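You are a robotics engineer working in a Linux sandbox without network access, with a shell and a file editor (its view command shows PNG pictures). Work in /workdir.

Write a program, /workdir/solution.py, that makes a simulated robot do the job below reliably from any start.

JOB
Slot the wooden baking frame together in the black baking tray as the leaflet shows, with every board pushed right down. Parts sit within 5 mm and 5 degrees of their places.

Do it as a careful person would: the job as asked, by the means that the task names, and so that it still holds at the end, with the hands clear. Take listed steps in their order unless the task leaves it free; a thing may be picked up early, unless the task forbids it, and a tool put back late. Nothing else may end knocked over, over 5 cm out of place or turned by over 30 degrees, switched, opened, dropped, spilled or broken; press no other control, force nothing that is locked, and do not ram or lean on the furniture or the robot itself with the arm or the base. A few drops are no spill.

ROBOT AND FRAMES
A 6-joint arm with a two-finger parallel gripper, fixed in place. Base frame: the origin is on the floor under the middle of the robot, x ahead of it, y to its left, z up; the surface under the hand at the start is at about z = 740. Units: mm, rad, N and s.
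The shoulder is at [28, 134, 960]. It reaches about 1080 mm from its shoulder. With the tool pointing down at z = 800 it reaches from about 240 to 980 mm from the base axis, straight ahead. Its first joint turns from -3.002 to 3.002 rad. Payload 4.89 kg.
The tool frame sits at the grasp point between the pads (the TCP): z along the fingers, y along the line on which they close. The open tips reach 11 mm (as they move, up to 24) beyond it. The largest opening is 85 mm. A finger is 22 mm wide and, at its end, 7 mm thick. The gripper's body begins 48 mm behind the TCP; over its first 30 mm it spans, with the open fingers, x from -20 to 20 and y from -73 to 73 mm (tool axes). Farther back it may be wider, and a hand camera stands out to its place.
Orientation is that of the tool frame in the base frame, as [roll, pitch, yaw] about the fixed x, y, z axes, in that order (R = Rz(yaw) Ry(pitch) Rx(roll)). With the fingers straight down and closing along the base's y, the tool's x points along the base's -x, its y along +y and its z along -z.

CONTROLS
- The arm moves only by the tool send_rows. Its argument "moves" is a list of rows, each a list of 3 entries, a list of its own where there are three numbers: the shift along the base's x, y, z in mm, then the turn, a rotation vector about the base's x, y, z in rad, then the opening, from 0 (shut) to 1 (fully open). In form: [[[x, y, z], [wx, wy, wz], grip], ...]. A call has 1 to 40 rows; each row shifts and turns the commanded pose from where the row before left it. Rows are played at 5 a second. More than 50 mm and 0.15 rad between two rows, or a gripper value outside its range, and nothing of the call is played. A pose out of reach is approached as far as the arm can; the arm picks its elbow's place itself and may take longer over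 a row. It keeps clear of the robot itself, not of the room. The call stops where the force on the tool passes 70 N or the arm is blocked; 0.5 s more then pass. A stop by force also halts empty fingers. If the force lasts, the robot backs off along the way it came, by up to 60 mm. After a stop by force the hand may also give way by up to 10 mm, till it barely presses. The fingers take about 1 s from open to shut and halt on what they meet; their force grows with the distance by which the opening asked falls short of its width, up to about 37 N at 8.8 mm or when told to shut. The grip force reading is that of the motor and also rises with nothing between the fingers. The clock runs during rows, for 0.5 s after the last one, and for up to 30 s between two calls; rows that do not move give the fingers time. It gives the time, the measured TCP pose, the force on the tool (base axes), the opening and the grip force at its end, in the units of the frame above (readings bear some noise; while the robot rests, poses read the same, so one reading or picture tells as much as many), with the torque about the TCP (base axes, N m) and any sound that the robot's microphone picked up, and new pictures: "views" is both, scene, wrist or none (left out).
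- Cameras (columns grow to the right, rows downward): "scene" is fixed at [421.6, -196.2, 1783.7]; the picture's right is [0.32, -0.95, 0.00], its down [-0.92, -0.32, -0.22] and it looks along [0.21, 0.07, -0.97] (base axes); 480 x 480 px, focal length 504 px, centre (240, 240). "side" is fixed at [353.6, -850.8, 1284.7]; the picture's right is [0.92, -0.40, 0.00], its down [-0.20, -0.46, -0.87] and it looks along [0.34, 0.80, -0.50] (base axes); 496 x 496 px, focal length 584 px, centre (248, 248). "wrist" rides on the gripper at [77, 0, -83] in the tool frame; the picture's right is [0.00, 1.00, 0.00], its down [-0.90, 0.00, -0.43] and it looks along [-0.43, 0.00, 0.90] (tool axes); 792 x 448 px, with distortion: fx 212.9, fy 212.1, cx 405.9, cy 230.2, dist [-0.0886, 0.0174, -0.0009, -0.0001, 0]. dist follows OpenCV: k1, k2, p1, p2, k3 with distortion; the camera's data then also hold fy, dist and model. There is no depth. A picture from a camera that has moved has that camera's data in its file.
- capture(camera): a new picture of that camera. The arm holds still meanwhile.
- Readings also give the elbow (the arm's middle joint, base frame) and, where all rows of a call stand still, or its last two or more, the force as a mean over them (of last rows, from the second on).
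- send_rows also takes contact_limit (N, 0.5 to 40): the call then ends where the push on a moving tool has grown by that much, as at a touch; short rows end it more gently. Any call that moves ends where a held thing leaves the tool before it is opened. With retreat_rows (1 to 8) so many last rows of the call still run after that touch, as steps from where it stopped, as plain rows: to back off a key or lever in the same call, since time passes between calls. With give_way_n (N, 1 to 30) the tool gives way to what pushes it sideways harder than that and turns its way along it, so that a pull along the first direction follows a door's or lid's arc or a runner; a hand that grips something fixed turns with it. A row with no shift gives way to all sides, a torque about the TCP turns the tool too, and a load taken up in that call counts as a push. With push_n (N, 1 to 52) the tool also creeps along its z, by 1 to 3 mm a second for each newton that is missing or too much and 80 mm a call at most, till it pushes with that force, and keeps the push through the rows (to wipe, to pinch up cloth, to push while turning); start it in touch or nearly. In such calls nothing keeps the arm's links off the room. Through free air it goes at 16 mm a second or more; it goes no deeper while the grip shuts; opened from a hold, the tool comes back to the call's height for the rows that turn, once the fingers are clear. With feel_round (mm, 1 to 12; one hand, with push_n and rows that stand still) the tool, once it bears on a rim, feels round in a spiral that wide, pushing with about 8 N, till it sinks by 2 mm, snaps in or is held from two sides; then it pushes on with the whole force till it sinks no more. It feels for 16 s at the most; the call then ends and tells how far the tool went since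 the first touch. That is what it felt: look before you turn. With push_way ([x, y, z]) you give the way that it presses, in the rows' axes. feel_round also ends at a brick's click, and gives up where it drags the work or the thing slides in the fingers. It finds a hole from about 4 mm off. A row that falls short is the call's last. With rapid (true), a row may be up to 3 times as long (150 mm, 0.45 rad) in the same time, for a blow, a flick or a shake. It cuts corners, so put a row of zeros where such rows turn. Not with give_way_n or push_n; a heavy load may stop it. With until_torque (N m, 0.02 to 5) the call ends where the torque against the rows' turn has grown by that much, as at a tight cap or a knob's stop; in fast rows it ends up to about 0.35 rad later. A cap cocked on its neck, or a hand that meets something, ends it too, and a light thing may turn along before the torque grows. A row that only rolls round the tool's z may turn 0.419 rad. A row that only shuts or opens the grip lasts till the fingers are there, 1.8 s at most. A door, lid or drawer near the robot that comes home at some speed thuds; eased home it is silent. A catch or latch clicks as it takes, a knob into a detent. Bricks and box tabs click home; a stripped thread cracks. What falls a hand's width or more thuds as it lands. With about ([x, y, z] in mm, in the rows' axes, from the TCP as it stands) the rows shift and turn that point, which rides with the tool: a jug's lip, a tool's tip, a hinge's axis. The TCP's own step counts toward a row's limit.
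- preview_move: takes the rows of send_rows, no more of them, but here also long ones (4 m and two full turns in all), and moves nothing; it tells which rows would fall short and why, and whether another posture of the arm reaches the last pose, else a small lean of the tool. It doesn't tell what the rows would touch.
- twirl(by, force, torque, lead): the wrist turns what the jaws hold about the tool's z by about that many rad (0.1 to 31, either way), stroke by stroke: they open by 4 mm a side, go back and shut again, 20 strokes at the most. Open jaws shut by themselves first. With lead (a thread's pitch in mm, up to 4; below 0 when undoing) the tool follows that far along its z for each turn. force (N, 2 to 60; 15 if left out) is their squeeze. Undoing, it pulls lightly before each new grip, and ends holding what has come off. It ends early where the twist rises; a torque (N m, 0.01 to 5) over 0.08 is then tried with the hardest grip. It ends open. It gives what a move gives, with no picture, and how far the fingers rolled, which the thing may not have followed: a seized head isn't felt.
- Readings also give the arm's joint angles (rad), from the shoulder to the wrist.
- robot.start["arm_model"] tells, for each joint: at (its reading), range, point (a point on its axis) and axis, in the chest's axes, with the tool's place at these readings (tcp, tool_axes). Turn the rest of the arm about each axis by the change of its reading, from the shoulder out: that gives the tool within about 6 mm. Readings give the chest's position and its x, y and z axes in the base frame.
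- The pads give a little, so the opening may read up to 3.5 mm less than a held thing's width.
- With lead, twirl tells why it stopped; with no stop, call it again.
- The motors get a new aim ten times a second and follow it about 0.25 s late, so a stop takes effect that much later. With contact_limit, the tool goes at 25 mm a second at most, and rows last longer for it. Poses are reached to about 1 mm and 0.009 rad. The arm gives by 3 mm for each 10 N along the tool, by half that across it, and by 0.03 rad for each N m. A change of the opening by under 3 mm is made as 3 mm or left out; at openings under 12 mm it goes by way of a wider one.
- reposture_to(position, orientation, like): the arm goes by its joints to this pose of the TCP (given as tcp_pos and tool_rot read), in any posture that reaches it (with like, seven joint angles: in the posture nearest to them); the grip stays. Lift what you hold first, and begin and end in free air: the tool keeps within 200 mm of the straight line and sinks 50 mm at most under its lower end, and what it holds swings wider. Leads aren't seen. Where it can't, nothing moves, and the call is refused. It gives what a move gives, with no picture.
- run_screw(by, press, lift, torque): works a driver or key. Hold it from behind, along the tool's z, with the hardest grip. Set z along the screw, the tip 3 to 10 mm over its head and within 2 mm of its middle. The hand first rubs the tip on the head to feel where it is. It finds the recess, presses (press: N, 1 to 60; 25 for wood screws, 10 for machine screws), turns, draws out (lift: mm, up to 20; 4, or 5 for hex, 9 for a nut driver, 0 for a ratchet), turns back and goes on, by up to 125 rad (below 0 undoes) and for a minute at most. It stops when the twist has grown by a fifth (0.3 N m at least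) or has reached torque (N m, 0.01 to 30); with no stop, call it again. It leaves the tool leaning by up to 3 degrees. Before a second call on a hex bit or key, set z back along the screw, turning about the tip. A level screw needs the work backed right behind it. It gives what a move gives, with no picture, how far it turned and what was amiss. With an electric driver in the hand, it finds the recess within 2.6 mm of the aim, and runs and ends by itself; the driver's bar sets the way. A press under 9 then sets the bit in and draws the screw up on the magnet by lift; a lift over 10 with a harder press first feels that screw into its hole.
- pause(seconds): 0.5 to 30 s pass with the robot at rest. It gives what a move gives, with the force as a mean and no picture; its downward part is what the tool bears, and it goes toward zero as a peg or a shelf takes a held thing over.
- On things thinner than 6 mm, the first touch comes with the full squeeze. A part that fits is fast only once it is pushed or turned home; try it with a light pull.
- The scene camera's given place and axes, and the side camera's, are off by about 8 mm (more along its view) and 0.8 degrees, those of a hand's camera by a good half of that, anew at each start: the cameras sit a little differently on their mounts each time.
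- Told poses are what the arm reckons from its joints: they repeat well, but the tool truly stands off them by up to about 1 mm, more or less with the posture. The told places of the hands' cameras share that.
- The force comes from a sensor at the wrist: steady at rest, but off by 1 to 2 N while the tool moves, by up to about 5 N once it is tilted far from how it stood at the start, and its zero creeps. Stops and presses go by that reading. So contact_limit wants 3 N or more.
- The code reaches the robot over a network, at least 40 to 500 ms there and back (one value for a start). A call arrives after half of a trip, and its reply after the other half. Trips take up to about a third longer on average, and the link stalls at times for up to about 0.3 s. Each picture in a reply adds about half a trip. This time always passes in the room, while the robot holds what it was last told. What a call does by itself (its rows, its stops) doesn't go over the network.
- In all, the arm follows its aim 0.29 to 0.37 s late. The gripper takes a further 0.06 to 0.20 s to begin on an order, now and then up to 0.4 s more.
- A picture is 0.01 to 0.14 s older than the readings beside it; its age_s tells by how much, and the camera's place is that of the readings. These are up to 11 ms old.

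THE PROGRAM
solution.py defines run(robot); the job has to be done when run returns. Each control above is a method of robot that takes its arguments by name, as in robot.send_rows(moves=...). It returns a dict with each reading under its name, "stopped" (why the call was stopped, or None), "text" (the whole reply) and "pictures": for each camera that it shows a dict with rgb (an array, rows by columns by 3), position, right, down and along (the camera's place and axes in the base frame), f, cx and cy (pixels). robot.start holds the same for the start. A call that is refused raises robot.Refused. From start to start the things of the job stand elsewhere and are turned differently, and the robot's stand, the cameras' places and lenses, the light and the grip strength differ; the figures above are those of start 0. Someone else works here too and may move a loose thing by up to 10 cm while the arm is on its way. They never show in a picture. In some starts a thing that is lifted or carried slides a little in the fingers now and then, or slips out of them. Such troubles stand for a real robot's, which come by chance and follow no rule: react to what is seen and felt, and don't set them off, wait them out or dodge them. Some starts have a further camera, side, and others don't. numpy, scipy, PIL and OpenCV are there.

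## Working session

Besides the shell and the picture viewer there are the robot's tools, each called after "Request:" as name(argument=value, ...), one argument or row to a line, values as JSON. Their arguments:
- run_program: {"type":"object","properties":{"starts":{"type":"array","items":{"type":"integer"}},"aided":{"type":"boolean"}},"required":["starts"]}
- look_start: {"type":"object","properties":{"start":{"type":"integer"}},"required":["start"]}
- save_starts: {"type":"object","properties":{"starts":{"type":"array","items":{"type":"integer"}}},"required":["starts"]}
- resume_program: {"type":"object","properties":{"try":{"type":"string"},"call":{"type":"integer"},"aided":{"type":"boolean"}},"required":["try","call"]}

Start 0 reads:
time: 0.0
tcp_pos: [505.7, 241.9, 994.9]
tool_rot: [3.142, 0.0, 3.14]
ft_force: [0.0, 0.0, 0.0]
moment: [0.0, 0.0, 0.0]
width: 85.1
finger_force: 0.1
joint angles: [0.23, 0.061, 0.0, 1.894, 1.955, 1.571, 0.23]
elbow: [83.8, 13.2, 1384.0]
chest position: [-0.1, -0.0, 960.1]
chest axes: [[1.0, 0.0, 0.0], [0.0, 1.0, 0.0], [0.0, 0.0, 1.0]]
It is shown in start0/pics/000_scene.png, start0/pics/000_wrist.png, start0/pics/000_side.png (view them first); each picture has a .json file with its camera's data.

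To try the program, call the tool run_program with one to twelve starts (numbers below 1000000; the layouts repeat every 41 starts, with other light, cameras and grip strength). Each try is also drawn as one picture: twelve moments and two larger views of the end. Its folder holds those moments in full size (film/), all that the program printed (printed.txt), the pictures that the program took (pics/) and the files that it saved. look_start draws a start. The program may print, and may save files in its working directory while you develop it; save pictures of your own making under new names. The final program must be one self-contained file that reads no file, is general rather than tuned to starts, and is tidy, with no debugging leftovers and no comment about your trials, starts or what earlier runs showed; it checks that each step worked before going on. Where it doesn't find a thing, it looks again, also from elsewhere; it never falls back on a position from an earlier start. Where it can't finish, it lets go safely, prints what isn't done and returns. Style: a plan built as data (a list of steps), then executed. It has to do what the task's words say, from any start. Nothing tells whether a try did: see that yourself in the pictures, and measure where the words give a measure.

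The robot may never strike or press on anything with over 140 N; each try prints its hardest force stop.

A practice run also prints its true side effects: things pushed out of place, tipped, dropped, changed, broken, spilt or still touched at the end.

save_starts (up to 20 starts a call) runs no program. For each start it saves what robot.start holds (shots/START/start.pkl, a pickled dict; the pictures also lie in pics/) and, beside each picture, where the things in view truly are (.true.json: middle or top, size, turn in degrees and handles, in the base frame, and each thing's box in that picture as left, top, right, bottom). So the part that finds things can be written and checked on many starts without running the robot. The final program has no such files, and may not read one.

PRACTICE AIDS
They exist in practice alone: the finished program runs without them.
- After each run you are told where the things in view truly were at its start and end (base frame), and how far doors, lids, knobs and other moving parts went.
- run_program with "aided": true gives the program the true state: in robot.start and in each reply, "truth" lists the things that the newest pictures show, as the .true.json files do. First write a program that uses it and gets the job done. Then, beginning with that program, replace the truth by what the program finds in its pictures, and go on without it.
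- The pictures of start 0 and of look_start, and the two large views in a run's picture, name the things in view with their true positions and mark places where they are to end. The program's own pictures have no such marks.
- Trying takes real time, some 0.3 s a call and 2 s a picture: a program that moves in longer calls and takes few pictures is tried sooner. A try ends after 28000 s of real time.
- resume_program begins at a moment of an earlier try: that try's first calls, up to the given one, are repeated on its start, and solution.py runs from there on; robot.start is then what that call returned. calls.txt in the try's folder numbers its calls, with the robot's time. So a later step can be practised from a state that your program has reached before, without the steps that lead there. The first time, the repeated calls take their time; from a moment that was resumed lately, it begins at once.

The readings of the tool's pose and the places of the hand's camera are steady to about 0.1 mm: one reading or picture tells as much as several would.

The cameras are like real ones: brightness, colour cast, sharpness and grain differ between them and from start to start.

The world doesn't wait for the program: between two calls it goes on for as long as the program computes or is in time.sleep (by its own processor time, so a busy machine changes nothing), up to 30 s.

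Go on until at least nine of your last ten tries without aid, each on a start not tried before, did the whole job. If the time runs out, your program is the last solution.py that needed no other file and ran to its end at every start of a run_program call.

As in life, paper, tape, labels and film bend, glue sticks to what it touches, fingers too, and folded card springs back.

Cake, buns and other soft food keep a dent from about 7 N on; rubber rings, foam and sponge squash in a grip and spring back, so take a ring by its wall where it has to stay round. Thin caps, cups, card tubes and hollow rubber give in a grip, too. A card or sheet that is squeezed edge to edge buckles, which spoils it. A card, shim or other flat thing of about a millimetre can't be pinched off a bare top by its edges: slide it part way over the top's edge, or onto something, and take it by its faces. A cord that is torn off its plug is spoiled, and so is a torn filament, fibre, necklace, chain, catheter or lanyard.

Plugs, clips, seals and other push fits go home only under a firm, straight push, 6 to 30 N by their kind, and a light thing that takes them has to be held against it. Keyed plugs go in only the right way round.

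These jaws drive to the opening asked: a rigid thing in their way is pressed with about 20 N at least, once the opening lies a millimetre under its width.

```bash
cd /workdir; ls -laR . | head -50; cat start0/pics/*.json; nproc; free -g; python3 -c "import cv2, scipy, numpy, sys; print(cv2.__version__, scipy.__version__, numpy.__version__, sys.version)"
```

```text
.:
total 16
drwxr-xr-x  4 agent agent 4096 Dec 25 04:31 .
drwxr-xr-x 22 root  root  4096 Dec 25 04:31 ..
drwxr-xr-x  2 agent agent 4096 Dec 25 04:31 pics
drwxr-xr-x  3 agent agent 4096 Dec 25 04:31 start0

./pics:
total 8
drwxr-xr-x 2 agent agent 4096 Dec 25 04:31 .
drwxr-xr-x 4 agent agent 4096 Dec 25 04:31 ..

./start0:
total 12
drwxr-xr-x 3 agent agent 4096 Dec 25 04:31 .
drwxr-xr-x 4 agent agent 4096 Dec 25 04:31 ..
drwxr-xr-x 2 agent agent 4096 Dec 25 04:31 pics

./start0/pics:
total 1192
drwxr-xr-x 2 agent agent   4096 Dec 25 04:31 .
drwxr-xr-x 3 agent agent   4096 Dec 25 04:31 ..
-rw-r--r-- 1 agent agent    195 Jan  1  1970 000_scene.json
-rw-r--r-- 1 agent agent 288969 Jan  1  1970 000_scene.png
-rw-r--r-- 1 agent agent    196 Jan  1  1970 000_side.json
-rw-r--r-- 1 agent agent 378823 Jan  1  1970 000_side.png
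-rw-r--r-- 1 agent agent    273 Jan  1  1970 000_wrist.json
-rw-r--r-- 1 agent agent 527139 Jan  1  1970 000_wrist.png
{"position": [421.6, -196.2, 1783.7], "right": [0.3236, -0.9462, 0.0], "down": [-0.9223, -0.3154, -0.2235], "along": [0.2115, 0.0723, -0.9747], "f": 503.9, "cx": 240.0, "cy": 240.0, "age_s": 0.1}{"position": [353.6, -850.8, 1284.7], "right": [0.9178, -0.3971, 0.0], "down": [-0.198, -0.4577, -0.8668], "along": [0.3442, 0.7955, -0.4987], "f": 584.4, "cx": 248.0, "cy": 248.0, "age_s": 0.093}{"position": [429.8, 243.1, 1077.7], "right": [-0.0004, 1.0, 0.0003], "down": [0.9025, 0.0002, 0.4306], "along": [0.4306, 0.0004, -0.9025], "f": 212.9, "cx": 405.9, "cy": 230.2, "fy": 212.1, "dist": [-0.0886, 0.0174, -0.0009, -0.0001, 0], "model": "radial", "age_s": 0.035}2
               total        used        free      shared  buff/cache   available
Mem:               3           0           3           0           0           3
Swap:              0           0           0
4.12.0 1.16.1 2.3.5 3.13.15 (main, Aug  5 2026, 12:25:43) [GCC 15.3.0]
```

View /workdir/start0/pics/000_scene.png

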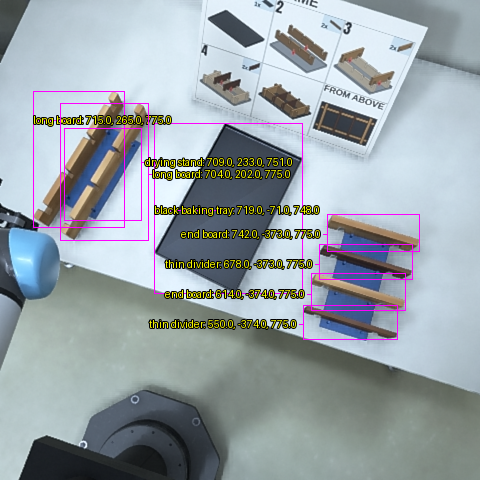

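View /workdir/start0/pics/000_wrist.png

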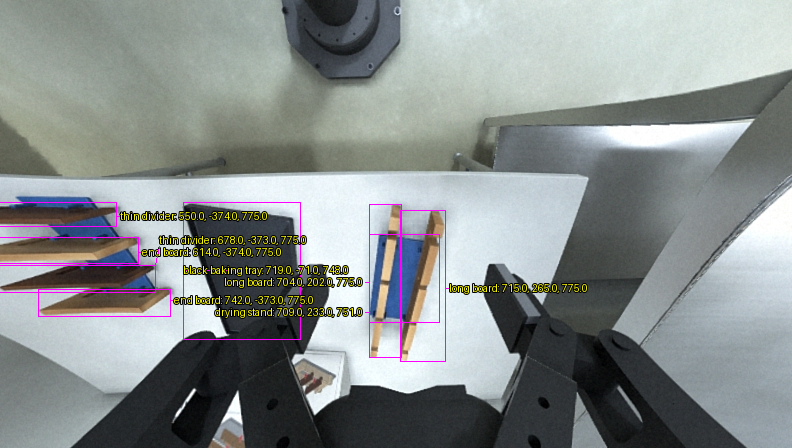

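View /workdir/start0/pics/000_side.png

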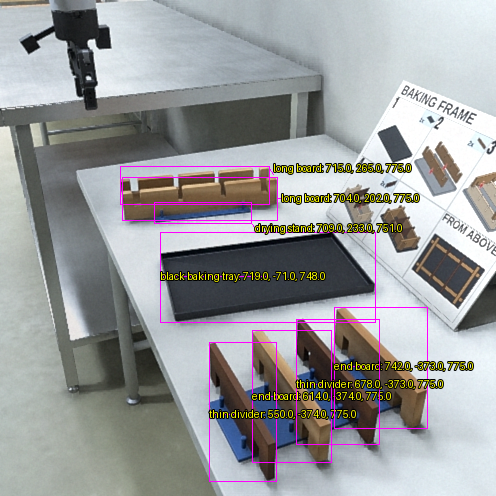

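Request:
save_starts(
  starts=[0,1,2,3,4,5,6,7,8,9,10,11,12,13,14,15,16,17,18,19],
)

```text
shots/0: start.pkl, pics/000_scene.true.json, pics/000_wrist.true.json, pics/000_side.true.json
shots/1: start.pkl, pics/000_scene.true.json, pics/000_wrist.true.json, pics/000_side.true.json
shots/2: start.pkl, pics/000_scene.true.json, pics/000_wrist.true.json, pics/000_side.true.json
shots/3: start.pkl, pics/000_scene.true.json, pics/000_wrist.true.json, pics/000_side.true.json
shots/4: start.pkl, pics/000_scene.true.json, pics/000_wrist.true.json, pics/000_side.true.json
shots/5: start.pkl, pics/000_scene.true.json, pics/000_wrist.true.json, pics/000_side.true.json
shots/6: start.pkl, pics/000_scene.true.json, pics/000_wrist.true.json, pics/000_side.true.json
shots/7: start.pkl, pics/000_scene.true.json, pics/000_wrist.true.json, pics/000_side.true.json
shots/8: start.pkl, pics/000_scene.true.json, pics/000_wrist.true.json, pics/000_side.true.json
shots/9: start.pkl, pics/000_scene.true.json, pics/000_wrist.true.json, pics/000_side.true.json
shots/10: start.pkl, pics/000_scene.true.json, pics/000_wrist.true.json, pics/000_side.true.json
shots/11: start.pkl, pics/000_scene.true.json, pics/000_wrist.true.json, pics/000_side.true.json
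shots/12: start.pkl, pics/000_scene.true.json, pics/000_wrist.true.json, pics/000_side.true.json
shots/13: start.pkl, pics/000_scene.true.json, pics/000_wrist.true.json, pics/000_side.true.json
shots/14: start.pkl, pics/000_scene.true.json, pics/000_wrist.true.json, pics/000_side.true.json
shots/15: start.pkl, pics/000_scene.true.json, pics/000_wrist.true.json, pics/000_side.true.json
shots/16: start.pkl, pics/000_scene.true.json, pics/000_wrist.true.json, pics/000_side.true.json
shots/17: start.pkl, pics/000_scene.true.json, pics/000_wrist.true.json, pics/000_side.true.json
shots/18: start.pkl, pics/000_scene.true.json, pics/000_wrist.true.json, pics/000_side.true.json
shots/19: start.pkl, pics/000_scene.true.json, pics/000_wrist.true.json, pics/000_side.true.json
```

Request:
look_start(
  start=1,
)

```text
time: 0.0
tcp_pos: [361.3, -442.9, 983.0]
tool_rot: [-3.141, 0.0, -3.142]
ft_force: [0.0, 0.0, 0.0]
moment: [0.0, 0.0, 0.0]
width: 85.0
finger_force: 0.1
joint angles: [-1.227, 0.14, 0.0, 1.84, 1.979, 1.571, -1.227]
elbow: [87.0, -52.8, 1381.1]
chest position: [-0.1, 0.2, 960.0]
chest axes: [[1.0, 0.0, 0.0], [0.0, 1.0, 0.0], [0.0, 0.0, 1.0]]
pictures: runs/002_start1/pics/000_scene.png, runs/002_start1/pics/000_wrist.png, runs/002_start1/pics/000_side.png
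```

```bash
cd /workdir; ls shots/0 shots/0/pics; cat shots/0/pics/000_scene.true.json; echo; python3 -c "
import pickle
d=pickle.load(open('shots/0/start.pkl','rb'))
for k,v in d.items():
    if k!='pictures': print(k, v)
for k,v in d['pictures'].items(): print(k, {a:(b if a!='rgb' else b.shape) for a,b in v.items()})
"
```

```text
shots/0:
pics
start.pkl

shots/0/pics:
000_scene.json
000_scene.png
000_scene.true.json
000_side.json
000_side.png
000_side.true.json
000_wrist.json
000_wrist.png
000_wrist.true.json
{"time_s": 0.0, "things": [{"name": "black baking tray", "centre": [719.0, -71.0, 748.0], "size": [332.0, 192.0, 16.0], "yaw": 171.0, "tilt": 0, "foot_top_z": [740.0, 756.0], "box": [154, 123, 302, 293]}, {"name": "long board", "centre": [715.0, 265.0, 775.0], "size": [320.0, 14.0, 58.0], "yaw": -10.0, "tilt": 0, "foot_top_z": [746.0, 804.0], "box": [33, 91, 124, 227]}, {"name": "end board", "centre": [614.0, -374.0, 775.0], "size": [180.0, 14.0, 58.0], "yaw": -90.0, "tilt": 0, "foot_top_z": [746.0, 804.0], "box": [311, 273, 405, 310]}, {"name": "thin divider", "centre": [550.0, -374.0, 775.0], "size": [180.0, 9.0, 58.0], "yaw": -90.0, "tilt": 0, "foot_top_z": [746.0, 804.0], "box": [303, 305, 397, 339]}, {"name": "long board", "centre": [704.0, 202.0, 775.0], "size": [320.0, 14.0, 58.0], "yaw": -10.0, "tilt": 0, "foot_top_z": [746.0, 804.0], "box": [60, 103, 148, 240]}, {"name": "end board", "centre": [742.0, -373.0, 775.0], "size": [180.0, 14.0, 58.0], "yaw": -90.0, "tilt": 0, "foot_top_z": [746.0, 804.0], "box": [327, 214, 419, 251]}, {"name": "thin divider", "centre": [678.0, -373.0, 775.0], "size": [180.0, 9.0, 58.0], "yaw": -90.0, "tilt": 0, "foot_top_z": [746.0, 804.0], "box": [319, 244, 412, 279]}, {"name": "drying stand", "centre": [709.0, 233.0, 751.0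], "size": [200.0, 108.0, 22.0], "yaw": -10.0, "tilt": 0, "foot_top_z": [740.0, 762.0], "box": [64, 128, 141, 220]}]}
stopped None
text time: 0.0
tcp_pos: [505.7, 241.9, 994.9]
tool_rot: [3.142, 0.0, 3.14]
ft_force: [0.0, 0.0, 0.0]
moment: [0.0, 0.0, 0.0]
width: 85.1
finger_force: 0.1
joint angles: [0.23, 0.061, 0.0, 1.894, 1.955, 1.571, 0.23]
elbow: [83.8, 13.2, 1384.0]
chest position: [-0.1, -0.0, 960.1]
chest axes: [[1.0, 0.0, 0.0], [0.0, 1.0, 0.0], [0.0, 0.0, 1.0]]
time 0.0
tcp_pos [505.7, 241.9, 994.9]
tool_rot [3.142, 0.0, 3.14]
ft_force [0.0, 0.0, 0.0]
moment [0.0, 0.0, 0.0]
width 85.1
finger_force 0.1
joint angles [0.23, 0.061, 0.0, 1.894, 1.955, 1.571, 0.23]
elbow [83.8, 13.2, 1384.0]
chest position [-0.1, -0.0, 960.1]
chest axes [[1.0, 0.0, 0.0], [0.0, 1.0, 0.0], [0.0, 0.0, 1.0]]
arm_model {'at': [0.22986, 0.06109, 0.0, 1.89438, 1.95477, 1.57115, 0.23091], 'range': [[-2.96706, 2.96706], [-1.65806, 1.95477], [0.0, 0.0], [0.03491, 2.86234], [-1.15192, 4.76475], [-2.96706, 2.96706], [-3.05433, 3.05433]], 'point': [[60.0, 0.0, 0.0], [28.6, 134.4, 0.0], [28.6, 134.4, 0.0], [83.7, 12.7, 424.2], [437.5, 95.5, 277.1], [408.5, 219.2, 277.1], [505.8, 241.9, 177.1]], 'axis': [[0.0, 0.0, 1.0], [-0.2278, 0.9737, 0.0], [0.0, 0.0, 0.0], [-0.2278, 0.9737, 0.0], [0.2278, -0.9737, 0.0], [-0.9737, -0.2278, 0.0007], [-0.0006, -0.0004, -1.0]], 'slides': [False, False, False, False, False, False, False], 'tcp': [505.8, 241.8, 35.0], 'tool_axes': [[-1.0, 0.001, 0.0006], [0.001, 1.0, -0.0004], [-0.0006, -0.0004, -1.0]]}
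scene {'position': array([ 421.6, -196.2, 1783.7]), 'right': array([ 0.3236, -0.9462,  0.    ]), 'down': array([-0.9223, -0.3154, -0.2235]), 'along': array([ 0.2115,  0.0723, -0.9747]), 'f': 503.9, 'cx': 240.0, 'cy': 240.0, 'age_s': 0.1, 'rgb': (480, 480, 3)}
wrist {'position': array([ 429.8,  243.1, 1077.7]), 'right': array([-4.e-04,  1.e+00,  3.e-04]), 'down': array([9.025e-01, 2.000e-04, 4.306e-01]), 'along': array([ 4.306e-01,  4.000e-04, -9.025e-01]), 'f': 212.9, 'cx': 405.9, 'cy': 230.2, 'fy': 212.1, 'dist': array([-0.0886,  0.0174, -0.0009, -0.0001,  0.    ]), 'model': 'radial', 'age_s': 0.035, 'rgb': (448, 792, 3)}
side {'position': array([ 353.6, -850.8, 1284.7]), 'right': array([ 0.9178, -0.3971,  0.    ]), 'down': array([-0.198 , -0.4577, -0.8668]), 'along': array([ 0.3442,  0.7955, -0.4987]), 'f': 584.4, 'cx': 248.0, 'cy': 248.0, 'age_s': 0.093, 'rgb': (496, 496, 3)}
```

Request:
save_starts(
  starts=[20,21,22,23,24,25,26,27,28,29,30,31,32,33,34,35,36,37,38,39],
)

```text
shots/20: start.pkl, pics/000_scene.true.json, pics/000_wrist.true.json, pics/000_side.true.json
shots/21: start.pkl, pics/000_scene.true.json, pics/000_wrist.true.json, pics/000_side.true.json
shots/22: start.pkl, pics/000_scene.true.json, pics/000_wrist.true.json, pics/000_side.true.json
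shots/23: start.pkl, pics/000_scene.true.json, pics/000_wrist.true.json, pics/000_side.true.json
shots/24: start.pkl, pics/000_scene.true.json, pics/000_wrist.true.json, pics/000_side.true.json
shots/25: start.pkl, pics/000_scene.true.json, pics/000_wrist.true.json, pics/000_side.true.json
shots/26: start.pkl, pics/000_scene.true.json, pics/000_wrist.true.json, pics/000_side.true.json
shots/27: start.pkl, pics/000_scene.true.json, pics/000_wrist.true.json, pics/000_side.true.json
shots/28: start.pkl, pics/000_scene.true.json, pics/000_wrist.true.json, pics/000_side.true.json
shots/29: start.pkl, pics/000_scene.true.json, pics/000_wrist.true.json, pics/000_side.true.json
shots/30: start.pkl, pics/000_scene.true.json, pics/000_wrist.true.json, pics/000_side.true.json
shots/31: start.pkl, pics/000_scene.true.json, pics/000_wrist.true.json, pics/000_side.true.json
shots/32: start.pkl, pics/000_scene.true.json, pics/000_wrist.true.json, pics/000_side.true.json
shots/33: start.pkl, pics/000_scene.true.json, pics/000_wrist.true.json, pics/000_side.true.json
shots/34: start.pkl, pics/000_scene.true.json, pics/000_wrist.true.json, pics/000_side.true.json
shots/35: start.pkl, pics/000_scene.true.json, pics/000_wrist.true.json, pics/000_side.true.json
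shots/36: start.pkl, pics/000_scene.true.json, pics/000_wrist.true.json, pics/000_side.true.json
shots/37: start.pkl, pics/000_scene.true.json, pics/000_wrist.true.json, pics/000_side.true.json
shots/38: start.pkl, pics/000_scene.true.json, pics/000_wrist.true.json, pics/000_side.true.json
shots/39: start.pkl, pics/000_scene.true.json, pics/000_wrist.true.json, pics/000_side.true.json
```

View /workdir/runs/002_start1/pics/000_scene.png

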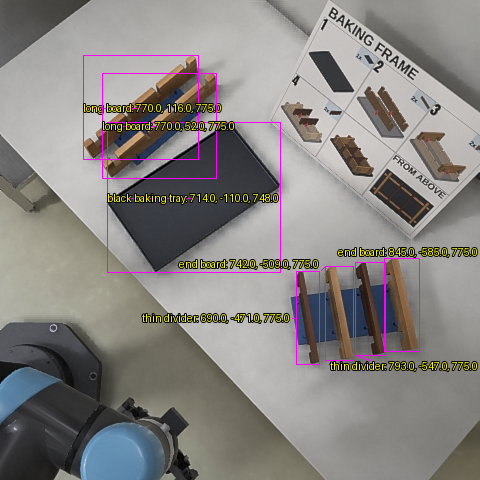

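```bash
cd /workdir; mkdir -p dev; cat > dev/sheet.py <<'E'
import pickle, json, numpy as np, cv2
for cam,n,cols in (('scene',12,4),('side',12,4)):
  for k in range(0,40,n):
    ims=[]
    for s in range(k,min(k+n,40)):
        d=pickle.load(open(f'shots/{s}/start.pkl','rb'))
        if cam not in d['pictures']: im=np.zeros((480,480,3),np.uint8)
        else: im=cv2.resize(d['pictures'][cam]['rgb'][:,:,::-1].copy(),(480,480))
        cv2.putText(im,str(s),(5,25),0,0.9,(0,0,255),2); ims.append(im)
    while len(ims)%cols: ims.append(ims[0]*0)
    cv2.imwrite(f'dev/sheet_{cam}_{k}.png',np.vstack([np.hstack(ims[i:i+cols]) for i in range(0,len(ims),cols)]))
for s in range(40):
    d=pickle.load(open(f'shots/{s}/start.pkl','rb'))
    T={}
    for c in d['pictures']:
        for t in json.load(open(f'shots/{s}/pics/000_{c}.true.json'))['things']:
            T[(t['name'],tuple(t['centre']))]=t
    print(s,d['tcp_pos'],{c:(p['rgb'].shape[:2],p['f'],p['position'].round().tolist()) for c,p in d['pictures'].items()})
    for k in sorted(T): t=T[k]; print('    ',t['name'],t['centre'],t['size'],t['yaw'],t['tilt'])
E
python3 dev/sheet.py > dev/truth.txt; head -120 dev/truth.txt
```

```text
0 [505.7, 241.9, 994.9] {'scene': ((480, 480), 503.9, [422.0, -196.0, 1784.0]), 'wrist': ((448, 792), 212.9, [430.0, 243.0, 1078.0]), 'side': ((496, 496), 584.4, [354.0, -851.0, 1285.0])}
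     black baking tray [719.0, -71.0, 748.0] [332.0, 192.0, 16.0] 171.0 0
     drying stand [709.0, 233.0, 751.0] [200.0, 108.0, 22.0] -10.0 0
     end board [614.0, -374.0, 775.0] [180.0, 14.0, 58.0] -90.0 0
     end board [742.0, -373.0, 775.0] [180.0, 14.0, 58.0] -90.0 0
     long board [704.0, 202.0, 775.0] [320.0, 14.0, 58.0] -10.0 0
     long board [715.0, 265.0, 775.0] [320.0, 14.0, 58.0] -10.0 0
     thin divider [550.0, -374.0, 775.0] [180.0, 9.0, 58.0] -90.0 0
     thin divider [678.0, -373.0, 775.0] [180.0, 9.0, 58.0] -90.0 0
1 [361.3, -442.9, 983.0] {'scene': ((480, 480), 519.2, [493.0, -460.0, 1811.0]), 'wrist': ((448, 792), 212.9, [283.0, -443.0, 1066.0]), 'side': ((496, 496), 607.3, [465.0, -1106.0, 1263.0])}
     black baking tray [714.0, -110.0, 748.0] [332.0, 192.0, 16.0] 172.0 0
     end board [742.0, -509.0, 775.0] [180.0, 14.0, 58.0] -126.0 0
     end board [845.0, -585.0, 775.0] [180.0, 14.0, 58.0] -126.0 0
     long board [770.0, 52.0, 775.0] [320.0, 14.0, 58.0] 0.0 0
     long board [770.0, 116.0, 775.0] [320.0, 14.0, 58.0] 0.0 0
     thin divider [690.0, -471.0, 775.0] [180.0, 9.0, 58.0] -126.0 0
     thin divider [793.0, -547.0, 775.0] [180.0, 9.0, 58.0] -126.0 0
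2 [429.8, -87.1, 1015.0] {'scene': ((480, 480), 445.1, [557.0, -392.0, 1805.0]), 'wrist': ((448, 792), 212.9, [353.0, -86.0, 1098.0]), 'side': ((496, 496), 467.2, [405.0, 620.0, 1206.0])}
     black baking tray [810.0, -178.0, 748.0] [332.0, 192.0, 16.0] 120.0 0
     end board [756.0, -511.0, 775.0] [180.0, 14.0, 58.0] -73.0 0
     end board [878.0, -474.0, 775.0] [180.0, 14.0, 58.0] -73.0 0
     long board [783.0, 109.0, 775.0] [320.0, 14.0, 58.0] -21.0 0
     long board [806.0, 168.0, 775.0] [320.0, 14.0, 58.0] -21.0 0
     thin divider [695.0, -530.0, 775.0] [180.0, 9.0, 58.0] -73.0 0
     thin divider [817.0, -493.0, 775.0] [180.0, 9.0, 58.0] -73.0 0
3 [245.1, -585.6, 987.0] {'scene': ((480, 480), 375.2, [347.0, -128.0, 1852.0]), 'wrist': ((448, 792), 212.9, [167.0, -586.0, 1070.0]), 'side': ((496, 496), 566.9, [470.0, 708.0, 1175.0])}
     black baking tray [694.0, -210.0, 748.0] [332.0, 192.0, 16.0] -123.0 0
     end board [662.0, -544.0, 775.0] [180.0, 14.0, 58.0] -104.0 0
     end board [786.0, -575.0, 775.0] [180.0, 14.0, 58.0] -104.0 0
     long board [685.0, 96.0, 775.0] [320.0, 14.0, 58.0] -24.0 0
     long board [711.0, 155.0, 775.0] [320.0, 14.0, 58.0] -24.0 0
     thin divider [600.0, -528.0, 775.0] [180.0, 9.0, 58.0] -104.0 0
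     thin divider [724.0, -559.0, 775.0] [180.0, 9.0, 58.0] -104.0 0
4 [555.0, 89.6, 1054.5] {'scene': ((480, 480), 504.7, [409.0, -350.0, 1784.0]), 'wrist': ((448, 792), 212.9, [479.0, 91.0, 1137.0]), 'side': ((496, 496), 599.1, [431.0, -1024.0, 1137.0])}
     black baking tray [588.0, -51.0, 748.0] [332.0, 192.0, 16.0] 90.0 0
     drying stand [647.0, 196.0, 751.0] [200.0, 108.0, 22.0] -2.0 0
     end board [619.0, -451.0, 775.0] [180.0, 14.0, 58.0] -100.0 0
     end board [745.0, -472.0, 775.0] [180.0, 14.0, 58.0] -100.0 0
     long board [646.0, 164.0, 775.0] [320.0, 14.0, 58.0] -2.0 0
     long board [648.0, 228.0, 775.0] [320.0, 14.0, 58.0] -2.0 0
     thin divider [556.0, -441.0, 775.0] [180.0, 9.0, 58.0] -100.0 0
     thin divider [682.0, -462.0, 775.0] [180.0, 9.0, 58.0] -100.0 0
5 [478.3, -231.8, 1029.0] {'scene': ((480, 480), 645.9, [255.0, -43.0, 2173.0]), 'wrist': ((448, 792), 212.9, [402.0, -231.0, 1112.0]), 'side': ((496, 496), 427.5, [248.0, 741.0, 1117.0])}
     black baking tray [619.0, -84.0, 748.0] [332.0, 192.0, 16.0] -26.0 0
     drying stand [568.0, -427.0, 751.0] [100.0, 236.0, 22.0] -94.0 0
     end board [536.0, -425.0, 775.0] [180.0, 14.0, 58.0] -94.0 0
     end board [664.0, -434.0, 775.0] [180.0, 14.0, 58.0] -94.0 0
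     long board [719.0, 240.0, 775.0] [320.0, 14.0, 58.0] 12.0 0
     long board [733.0, 177.0, 775.0] [320.0, 14.0, 58.0] 12.0 0
     thin divider [472.0, -420.0, 775.0] [180.0, 9.0, 58.0] -94.0 0
     thin divider [600.0, -430.0, 775.0] [180.0, 9.0, 58.0] -94.0 0
6 [294.2, -407.1, 1049.8] {'scene': ((480, 480), 482.6, [395.0, -388.0, 1778.0]), 'wrist': ((448, 792), 212.9, [218.0, -406.0, 1132.0]), 'side': ((496, 496), 488.6, [20.0, -847.0, 1222.0])}
     black baking tray [729.0, -132.0, 748.0] [332.0, 192.0, 16.0] 85.0 0
     end board [600.0, -472.0, 775.0] [180.0, 14.0, 58.0] -113.0 0
     end board [718.0, -522.0, 775.0] [180.0, 14.0, 58.0] -113.0 0
     long board [628.0, 148.0, 775.0] [320.0, 14.0, 58.0] 3.0 0
     long board [631.0, 84.0, 775.0] [320.0, 14.0, 58.0] 3.0 0
     thin divider [541.0, -447.0, 775.0] [180.0, 9.0, 58.0] -113.0 0
     thin divider [659.0, -497.0, 775.0] [180.0, 9.0, 58.0] -113.0 0
7 [454.2, -397.2, 995.3] {'scene': ((480, 480), 651.4, [368.0, -372.0, 2169.0]), 'wrist': ((448, 792), 212.9, [377.0, -396.0, 1078.0]), 'side': ((496, 496), 510.2, [517.0, 649.0, 1082.0])}
     black baking tray [721.0, -221.0, 748.0] [332.0, 192.0, 16.0] -102.0 0
     drying stand [672.0, -567.0, 751.0] [100.0, 236.0, 22.0] -124.0 0
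     end board [646.0, -549.0, 775.0] [180.0, 14.0, 58.0] -124.0 0
     end board [752.0, -620.0, 775.0] [180.0, 14.0, 58.0] -124.0 0
     long board [745.0, 118.0, 775.0] [320.0, 14.0, 58.0] 17.0 0
     long board [764.0, 56.0, 775.0] [320.0, 14.0, 58.0] 17.0 0
     thin divider [593.0, -513.0, 775.0] [180.0, 9.0, 58.0] -124.0 0
     thin divider [699.0, -585.0, 775.0] [180.0, 9.0, 58.0] -124.0 0
8 [283.5, -335.5, 997.3] {'scene': ((480, 480), 495.8, [409.0, -340.0, 1826.0]), 'wrist': ((448, 792), 212.9, [207.0, -335.0, 1080.0]), 'side': ((496, 496), 441.9, [546.0, -958.0, 1296.0])}
     black baking tray [778.0, -140.0, 748.0] [332.0, 192.0, 16.0] -179.0 0
     end board [735.0, -384.0, 775.0] [180.0, 14.0, 58.0] -100.0 0
     end board [861.0, -406.0, 775.0] [180.0, 14.0, 58.0] -100.0 0
     long board [761.0, 242.0, 775.0] [320.0, 14.0, 58.0] -22.0 0
     long board [785.0, 301.0, 775.0] [320.0, 14.0, 58.0] -22.0 0
     thin divider [672.0, -373.0, 775.0] [180.0, 9.0, 58.0] -100.0 0
     thin divider [798.0, -395.0, 775.0] [180.0, 9.0, 58.0] -100.0 0
9 [476.8, -294.4, 999.0] {'scene': ((480, 480), 446.6, [516.0, -81.0, 1797.0]), 'wrist': ((448, 792), 212.9, [401.0, -295.0, 1081.0]), 'side': ((496, 496), 636.1, [13.0, 858.0, 1183.0])}
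     black baking tray [710.0, -62.0, 748.0] [332.0, 192.0, 16.0] -17.0 0
     drying stand [764.0, -444.0, 751.0] [100.0, 236.0, 22.0] -104.0 0
     end board [733.0, -436.0, 775.0] [180.0, 14.0, 58.0] -104.0 0
     end board [857.0, -468.0, 775.0] [180.0, 14.0, 58.0] -104.0 0
     long board [712.0, 180.0, 775.0] [320.0, 14.0, 58.0] -7.0 0
     long board [720.0, 244.0, 775.0] [320.0, 14.0, 58.0] -7.0 0
     thin divider [671.0, -420.0, 775.0] [180.0, 9.0, 58.0] -104.0 0
     thin divider [795.0, -452.0, 775.0] [180.0, 9.0, 58.0] -104.0 0
10 [614.8, -114.2, 1019.6] {'scene': ((480, 480), 446.0, [583.0, -386.0, 1780.0]), 'wrist': ((448, 792), 212.9, [539.0, -115.0, 1102.0]), 'side': ((496, 496), 428.0, [308.0, 659.0, 1213.0])}
     black baking tray [757.0, -53.0, 748.0] [332.0, 192.0, 16.0] -99.0 0
     drying stand [783.0, -397.0, 751.0] [100.0, 236.0, 22.0] -75.0 0
     end board [752.0, -405.0, 775.0] [180.0, 14.0, 58.0] -75.0 0
     end board [876.0, -372.0, 775.0] [180.0, 14.0, 58.0] -75.0 0
     long board [828.0, 297.0, 775.0] [320.0, 14.0, 58.0] 8.0 0
     long board [836.0, 233.0, 775.0] [320.0, 14.0, 58.0] 8.0 0
     thin divider [690.0, -421.0, 775.0] [180.0, 9.0, 58.0] -75.0 0
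     thin divider [814.0, -388.0, 775.0] [180.0, 9.0, 58.0] -75.0 0
11 [599.8, -130.8, 1046.2] {'scene': ((480, 480), 522.3, [598.0, -311.0, 1723.0]), 'wrist': ((448, 792), 212.9, [522.0, -130.0, 1128.0]), 'side': ((496, 496), 516.4, [610.0, -938.0, 1116.0])}
     black baking tray [765.0, -125.0, 748.0] [332.0, 192.0, 16.0] 1.0 0
     drying stand [805.0, -360.0, 751.0] [100.0, 236.0, 22.0] -84.0 0
     drying stand [812.0, 102.0, 751.0] [200.0, 108.0, 22.0] -15.0 0
     end board [773.0, -363.0, 775.0] [180.0, 14.0, 58.0] -84.0 0
     end board [900.0, -349.0, 775.0] [180.0, 14.0, 58.0] -84.0 0
     long board [804.0, 71.0, 775.0] [320.0, 14.0, 58.0] -15.0 0
     long board [820.0, 133.0, 775.0] [320.0, 14.0, 58.0] -15.0 0
     thin divider [709.0, -370.0, 775.0] [180.0, 9.0, 58.0] -84.0 0
     thin divider [837.0, -356.0, 775.0] [180.0, 9.0, 58.0] -84.0 0
12 [544.4, -293.6, 1078.4] {'scene': ((480, 480), 438.4, [800.0, -255.0, 1842.0]), 'wrist': ((448, 792), 212.9, [468.0, -294.0, 1161.0]), 'side': ((496, 496), 681.4, [174.0, -1201.0, 1332.0])}
     black baking tray [741.0, -86.0, 748.0] [332.0, 192.0, 16.0] -91.0 0
     drying stand [762.0, -442.0, 751.0] [100.0, 236.0, 22.0] -121.0 0
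     end board [735.0, -426.0, 775.0] [180.0, 14.0, 58.0] -121.0 0
     end board [844.0, -491.0, 775.0] [180.0, 14.0, 58.0] -121.0 0
     long board [721.0, 268.0, 775.0] [320.0, 14.0, 58.0] 26.0 0
     long board [749.0, 211.0, 775.0] [320.0, 14.0, 58.0] 26.0 0
     thin divider [680.0, -393.0, 775.0] [180.0, 9.0, 58.0] -121.0 0
     thin divider [789.0, -459.0, 775.0] [180.0, 9.0, 58.0] -121.0 0
13 [234.2, -395.2, 1064.2] {'scene': ((480, 480), 452.6, [476.0, -123.0, 1860.0]), 'wrist': ((448, 792), 212.9, [156.0, -395.0, 1147.0]), 'side': ((496, 496), 681.4, [238.0, 977.0, 1294.0])}
     black baking tray [762.0, -174.0, 748.0] [332.0, 192.0, 16.0] 26.0 0
     end board [693.0, -521.0, 775.0] [180.0, 14.0, 58.0] -65.0 0
     end board [808.0, -466.0, 775.0] [180.0, 14.0, 58.0] -65.0 0
     long board [728.0, 100.0, 775.0] [320.0, 14.0, 58.0] -14.0 0
     long board [743.0, 162.0, 775.0] [320.0, 14.0, 58.0] -14.0 0
     thin divider [635.0, -548.0, 775.0] [180.0, 9.0, 58.0] -65.0 0
```

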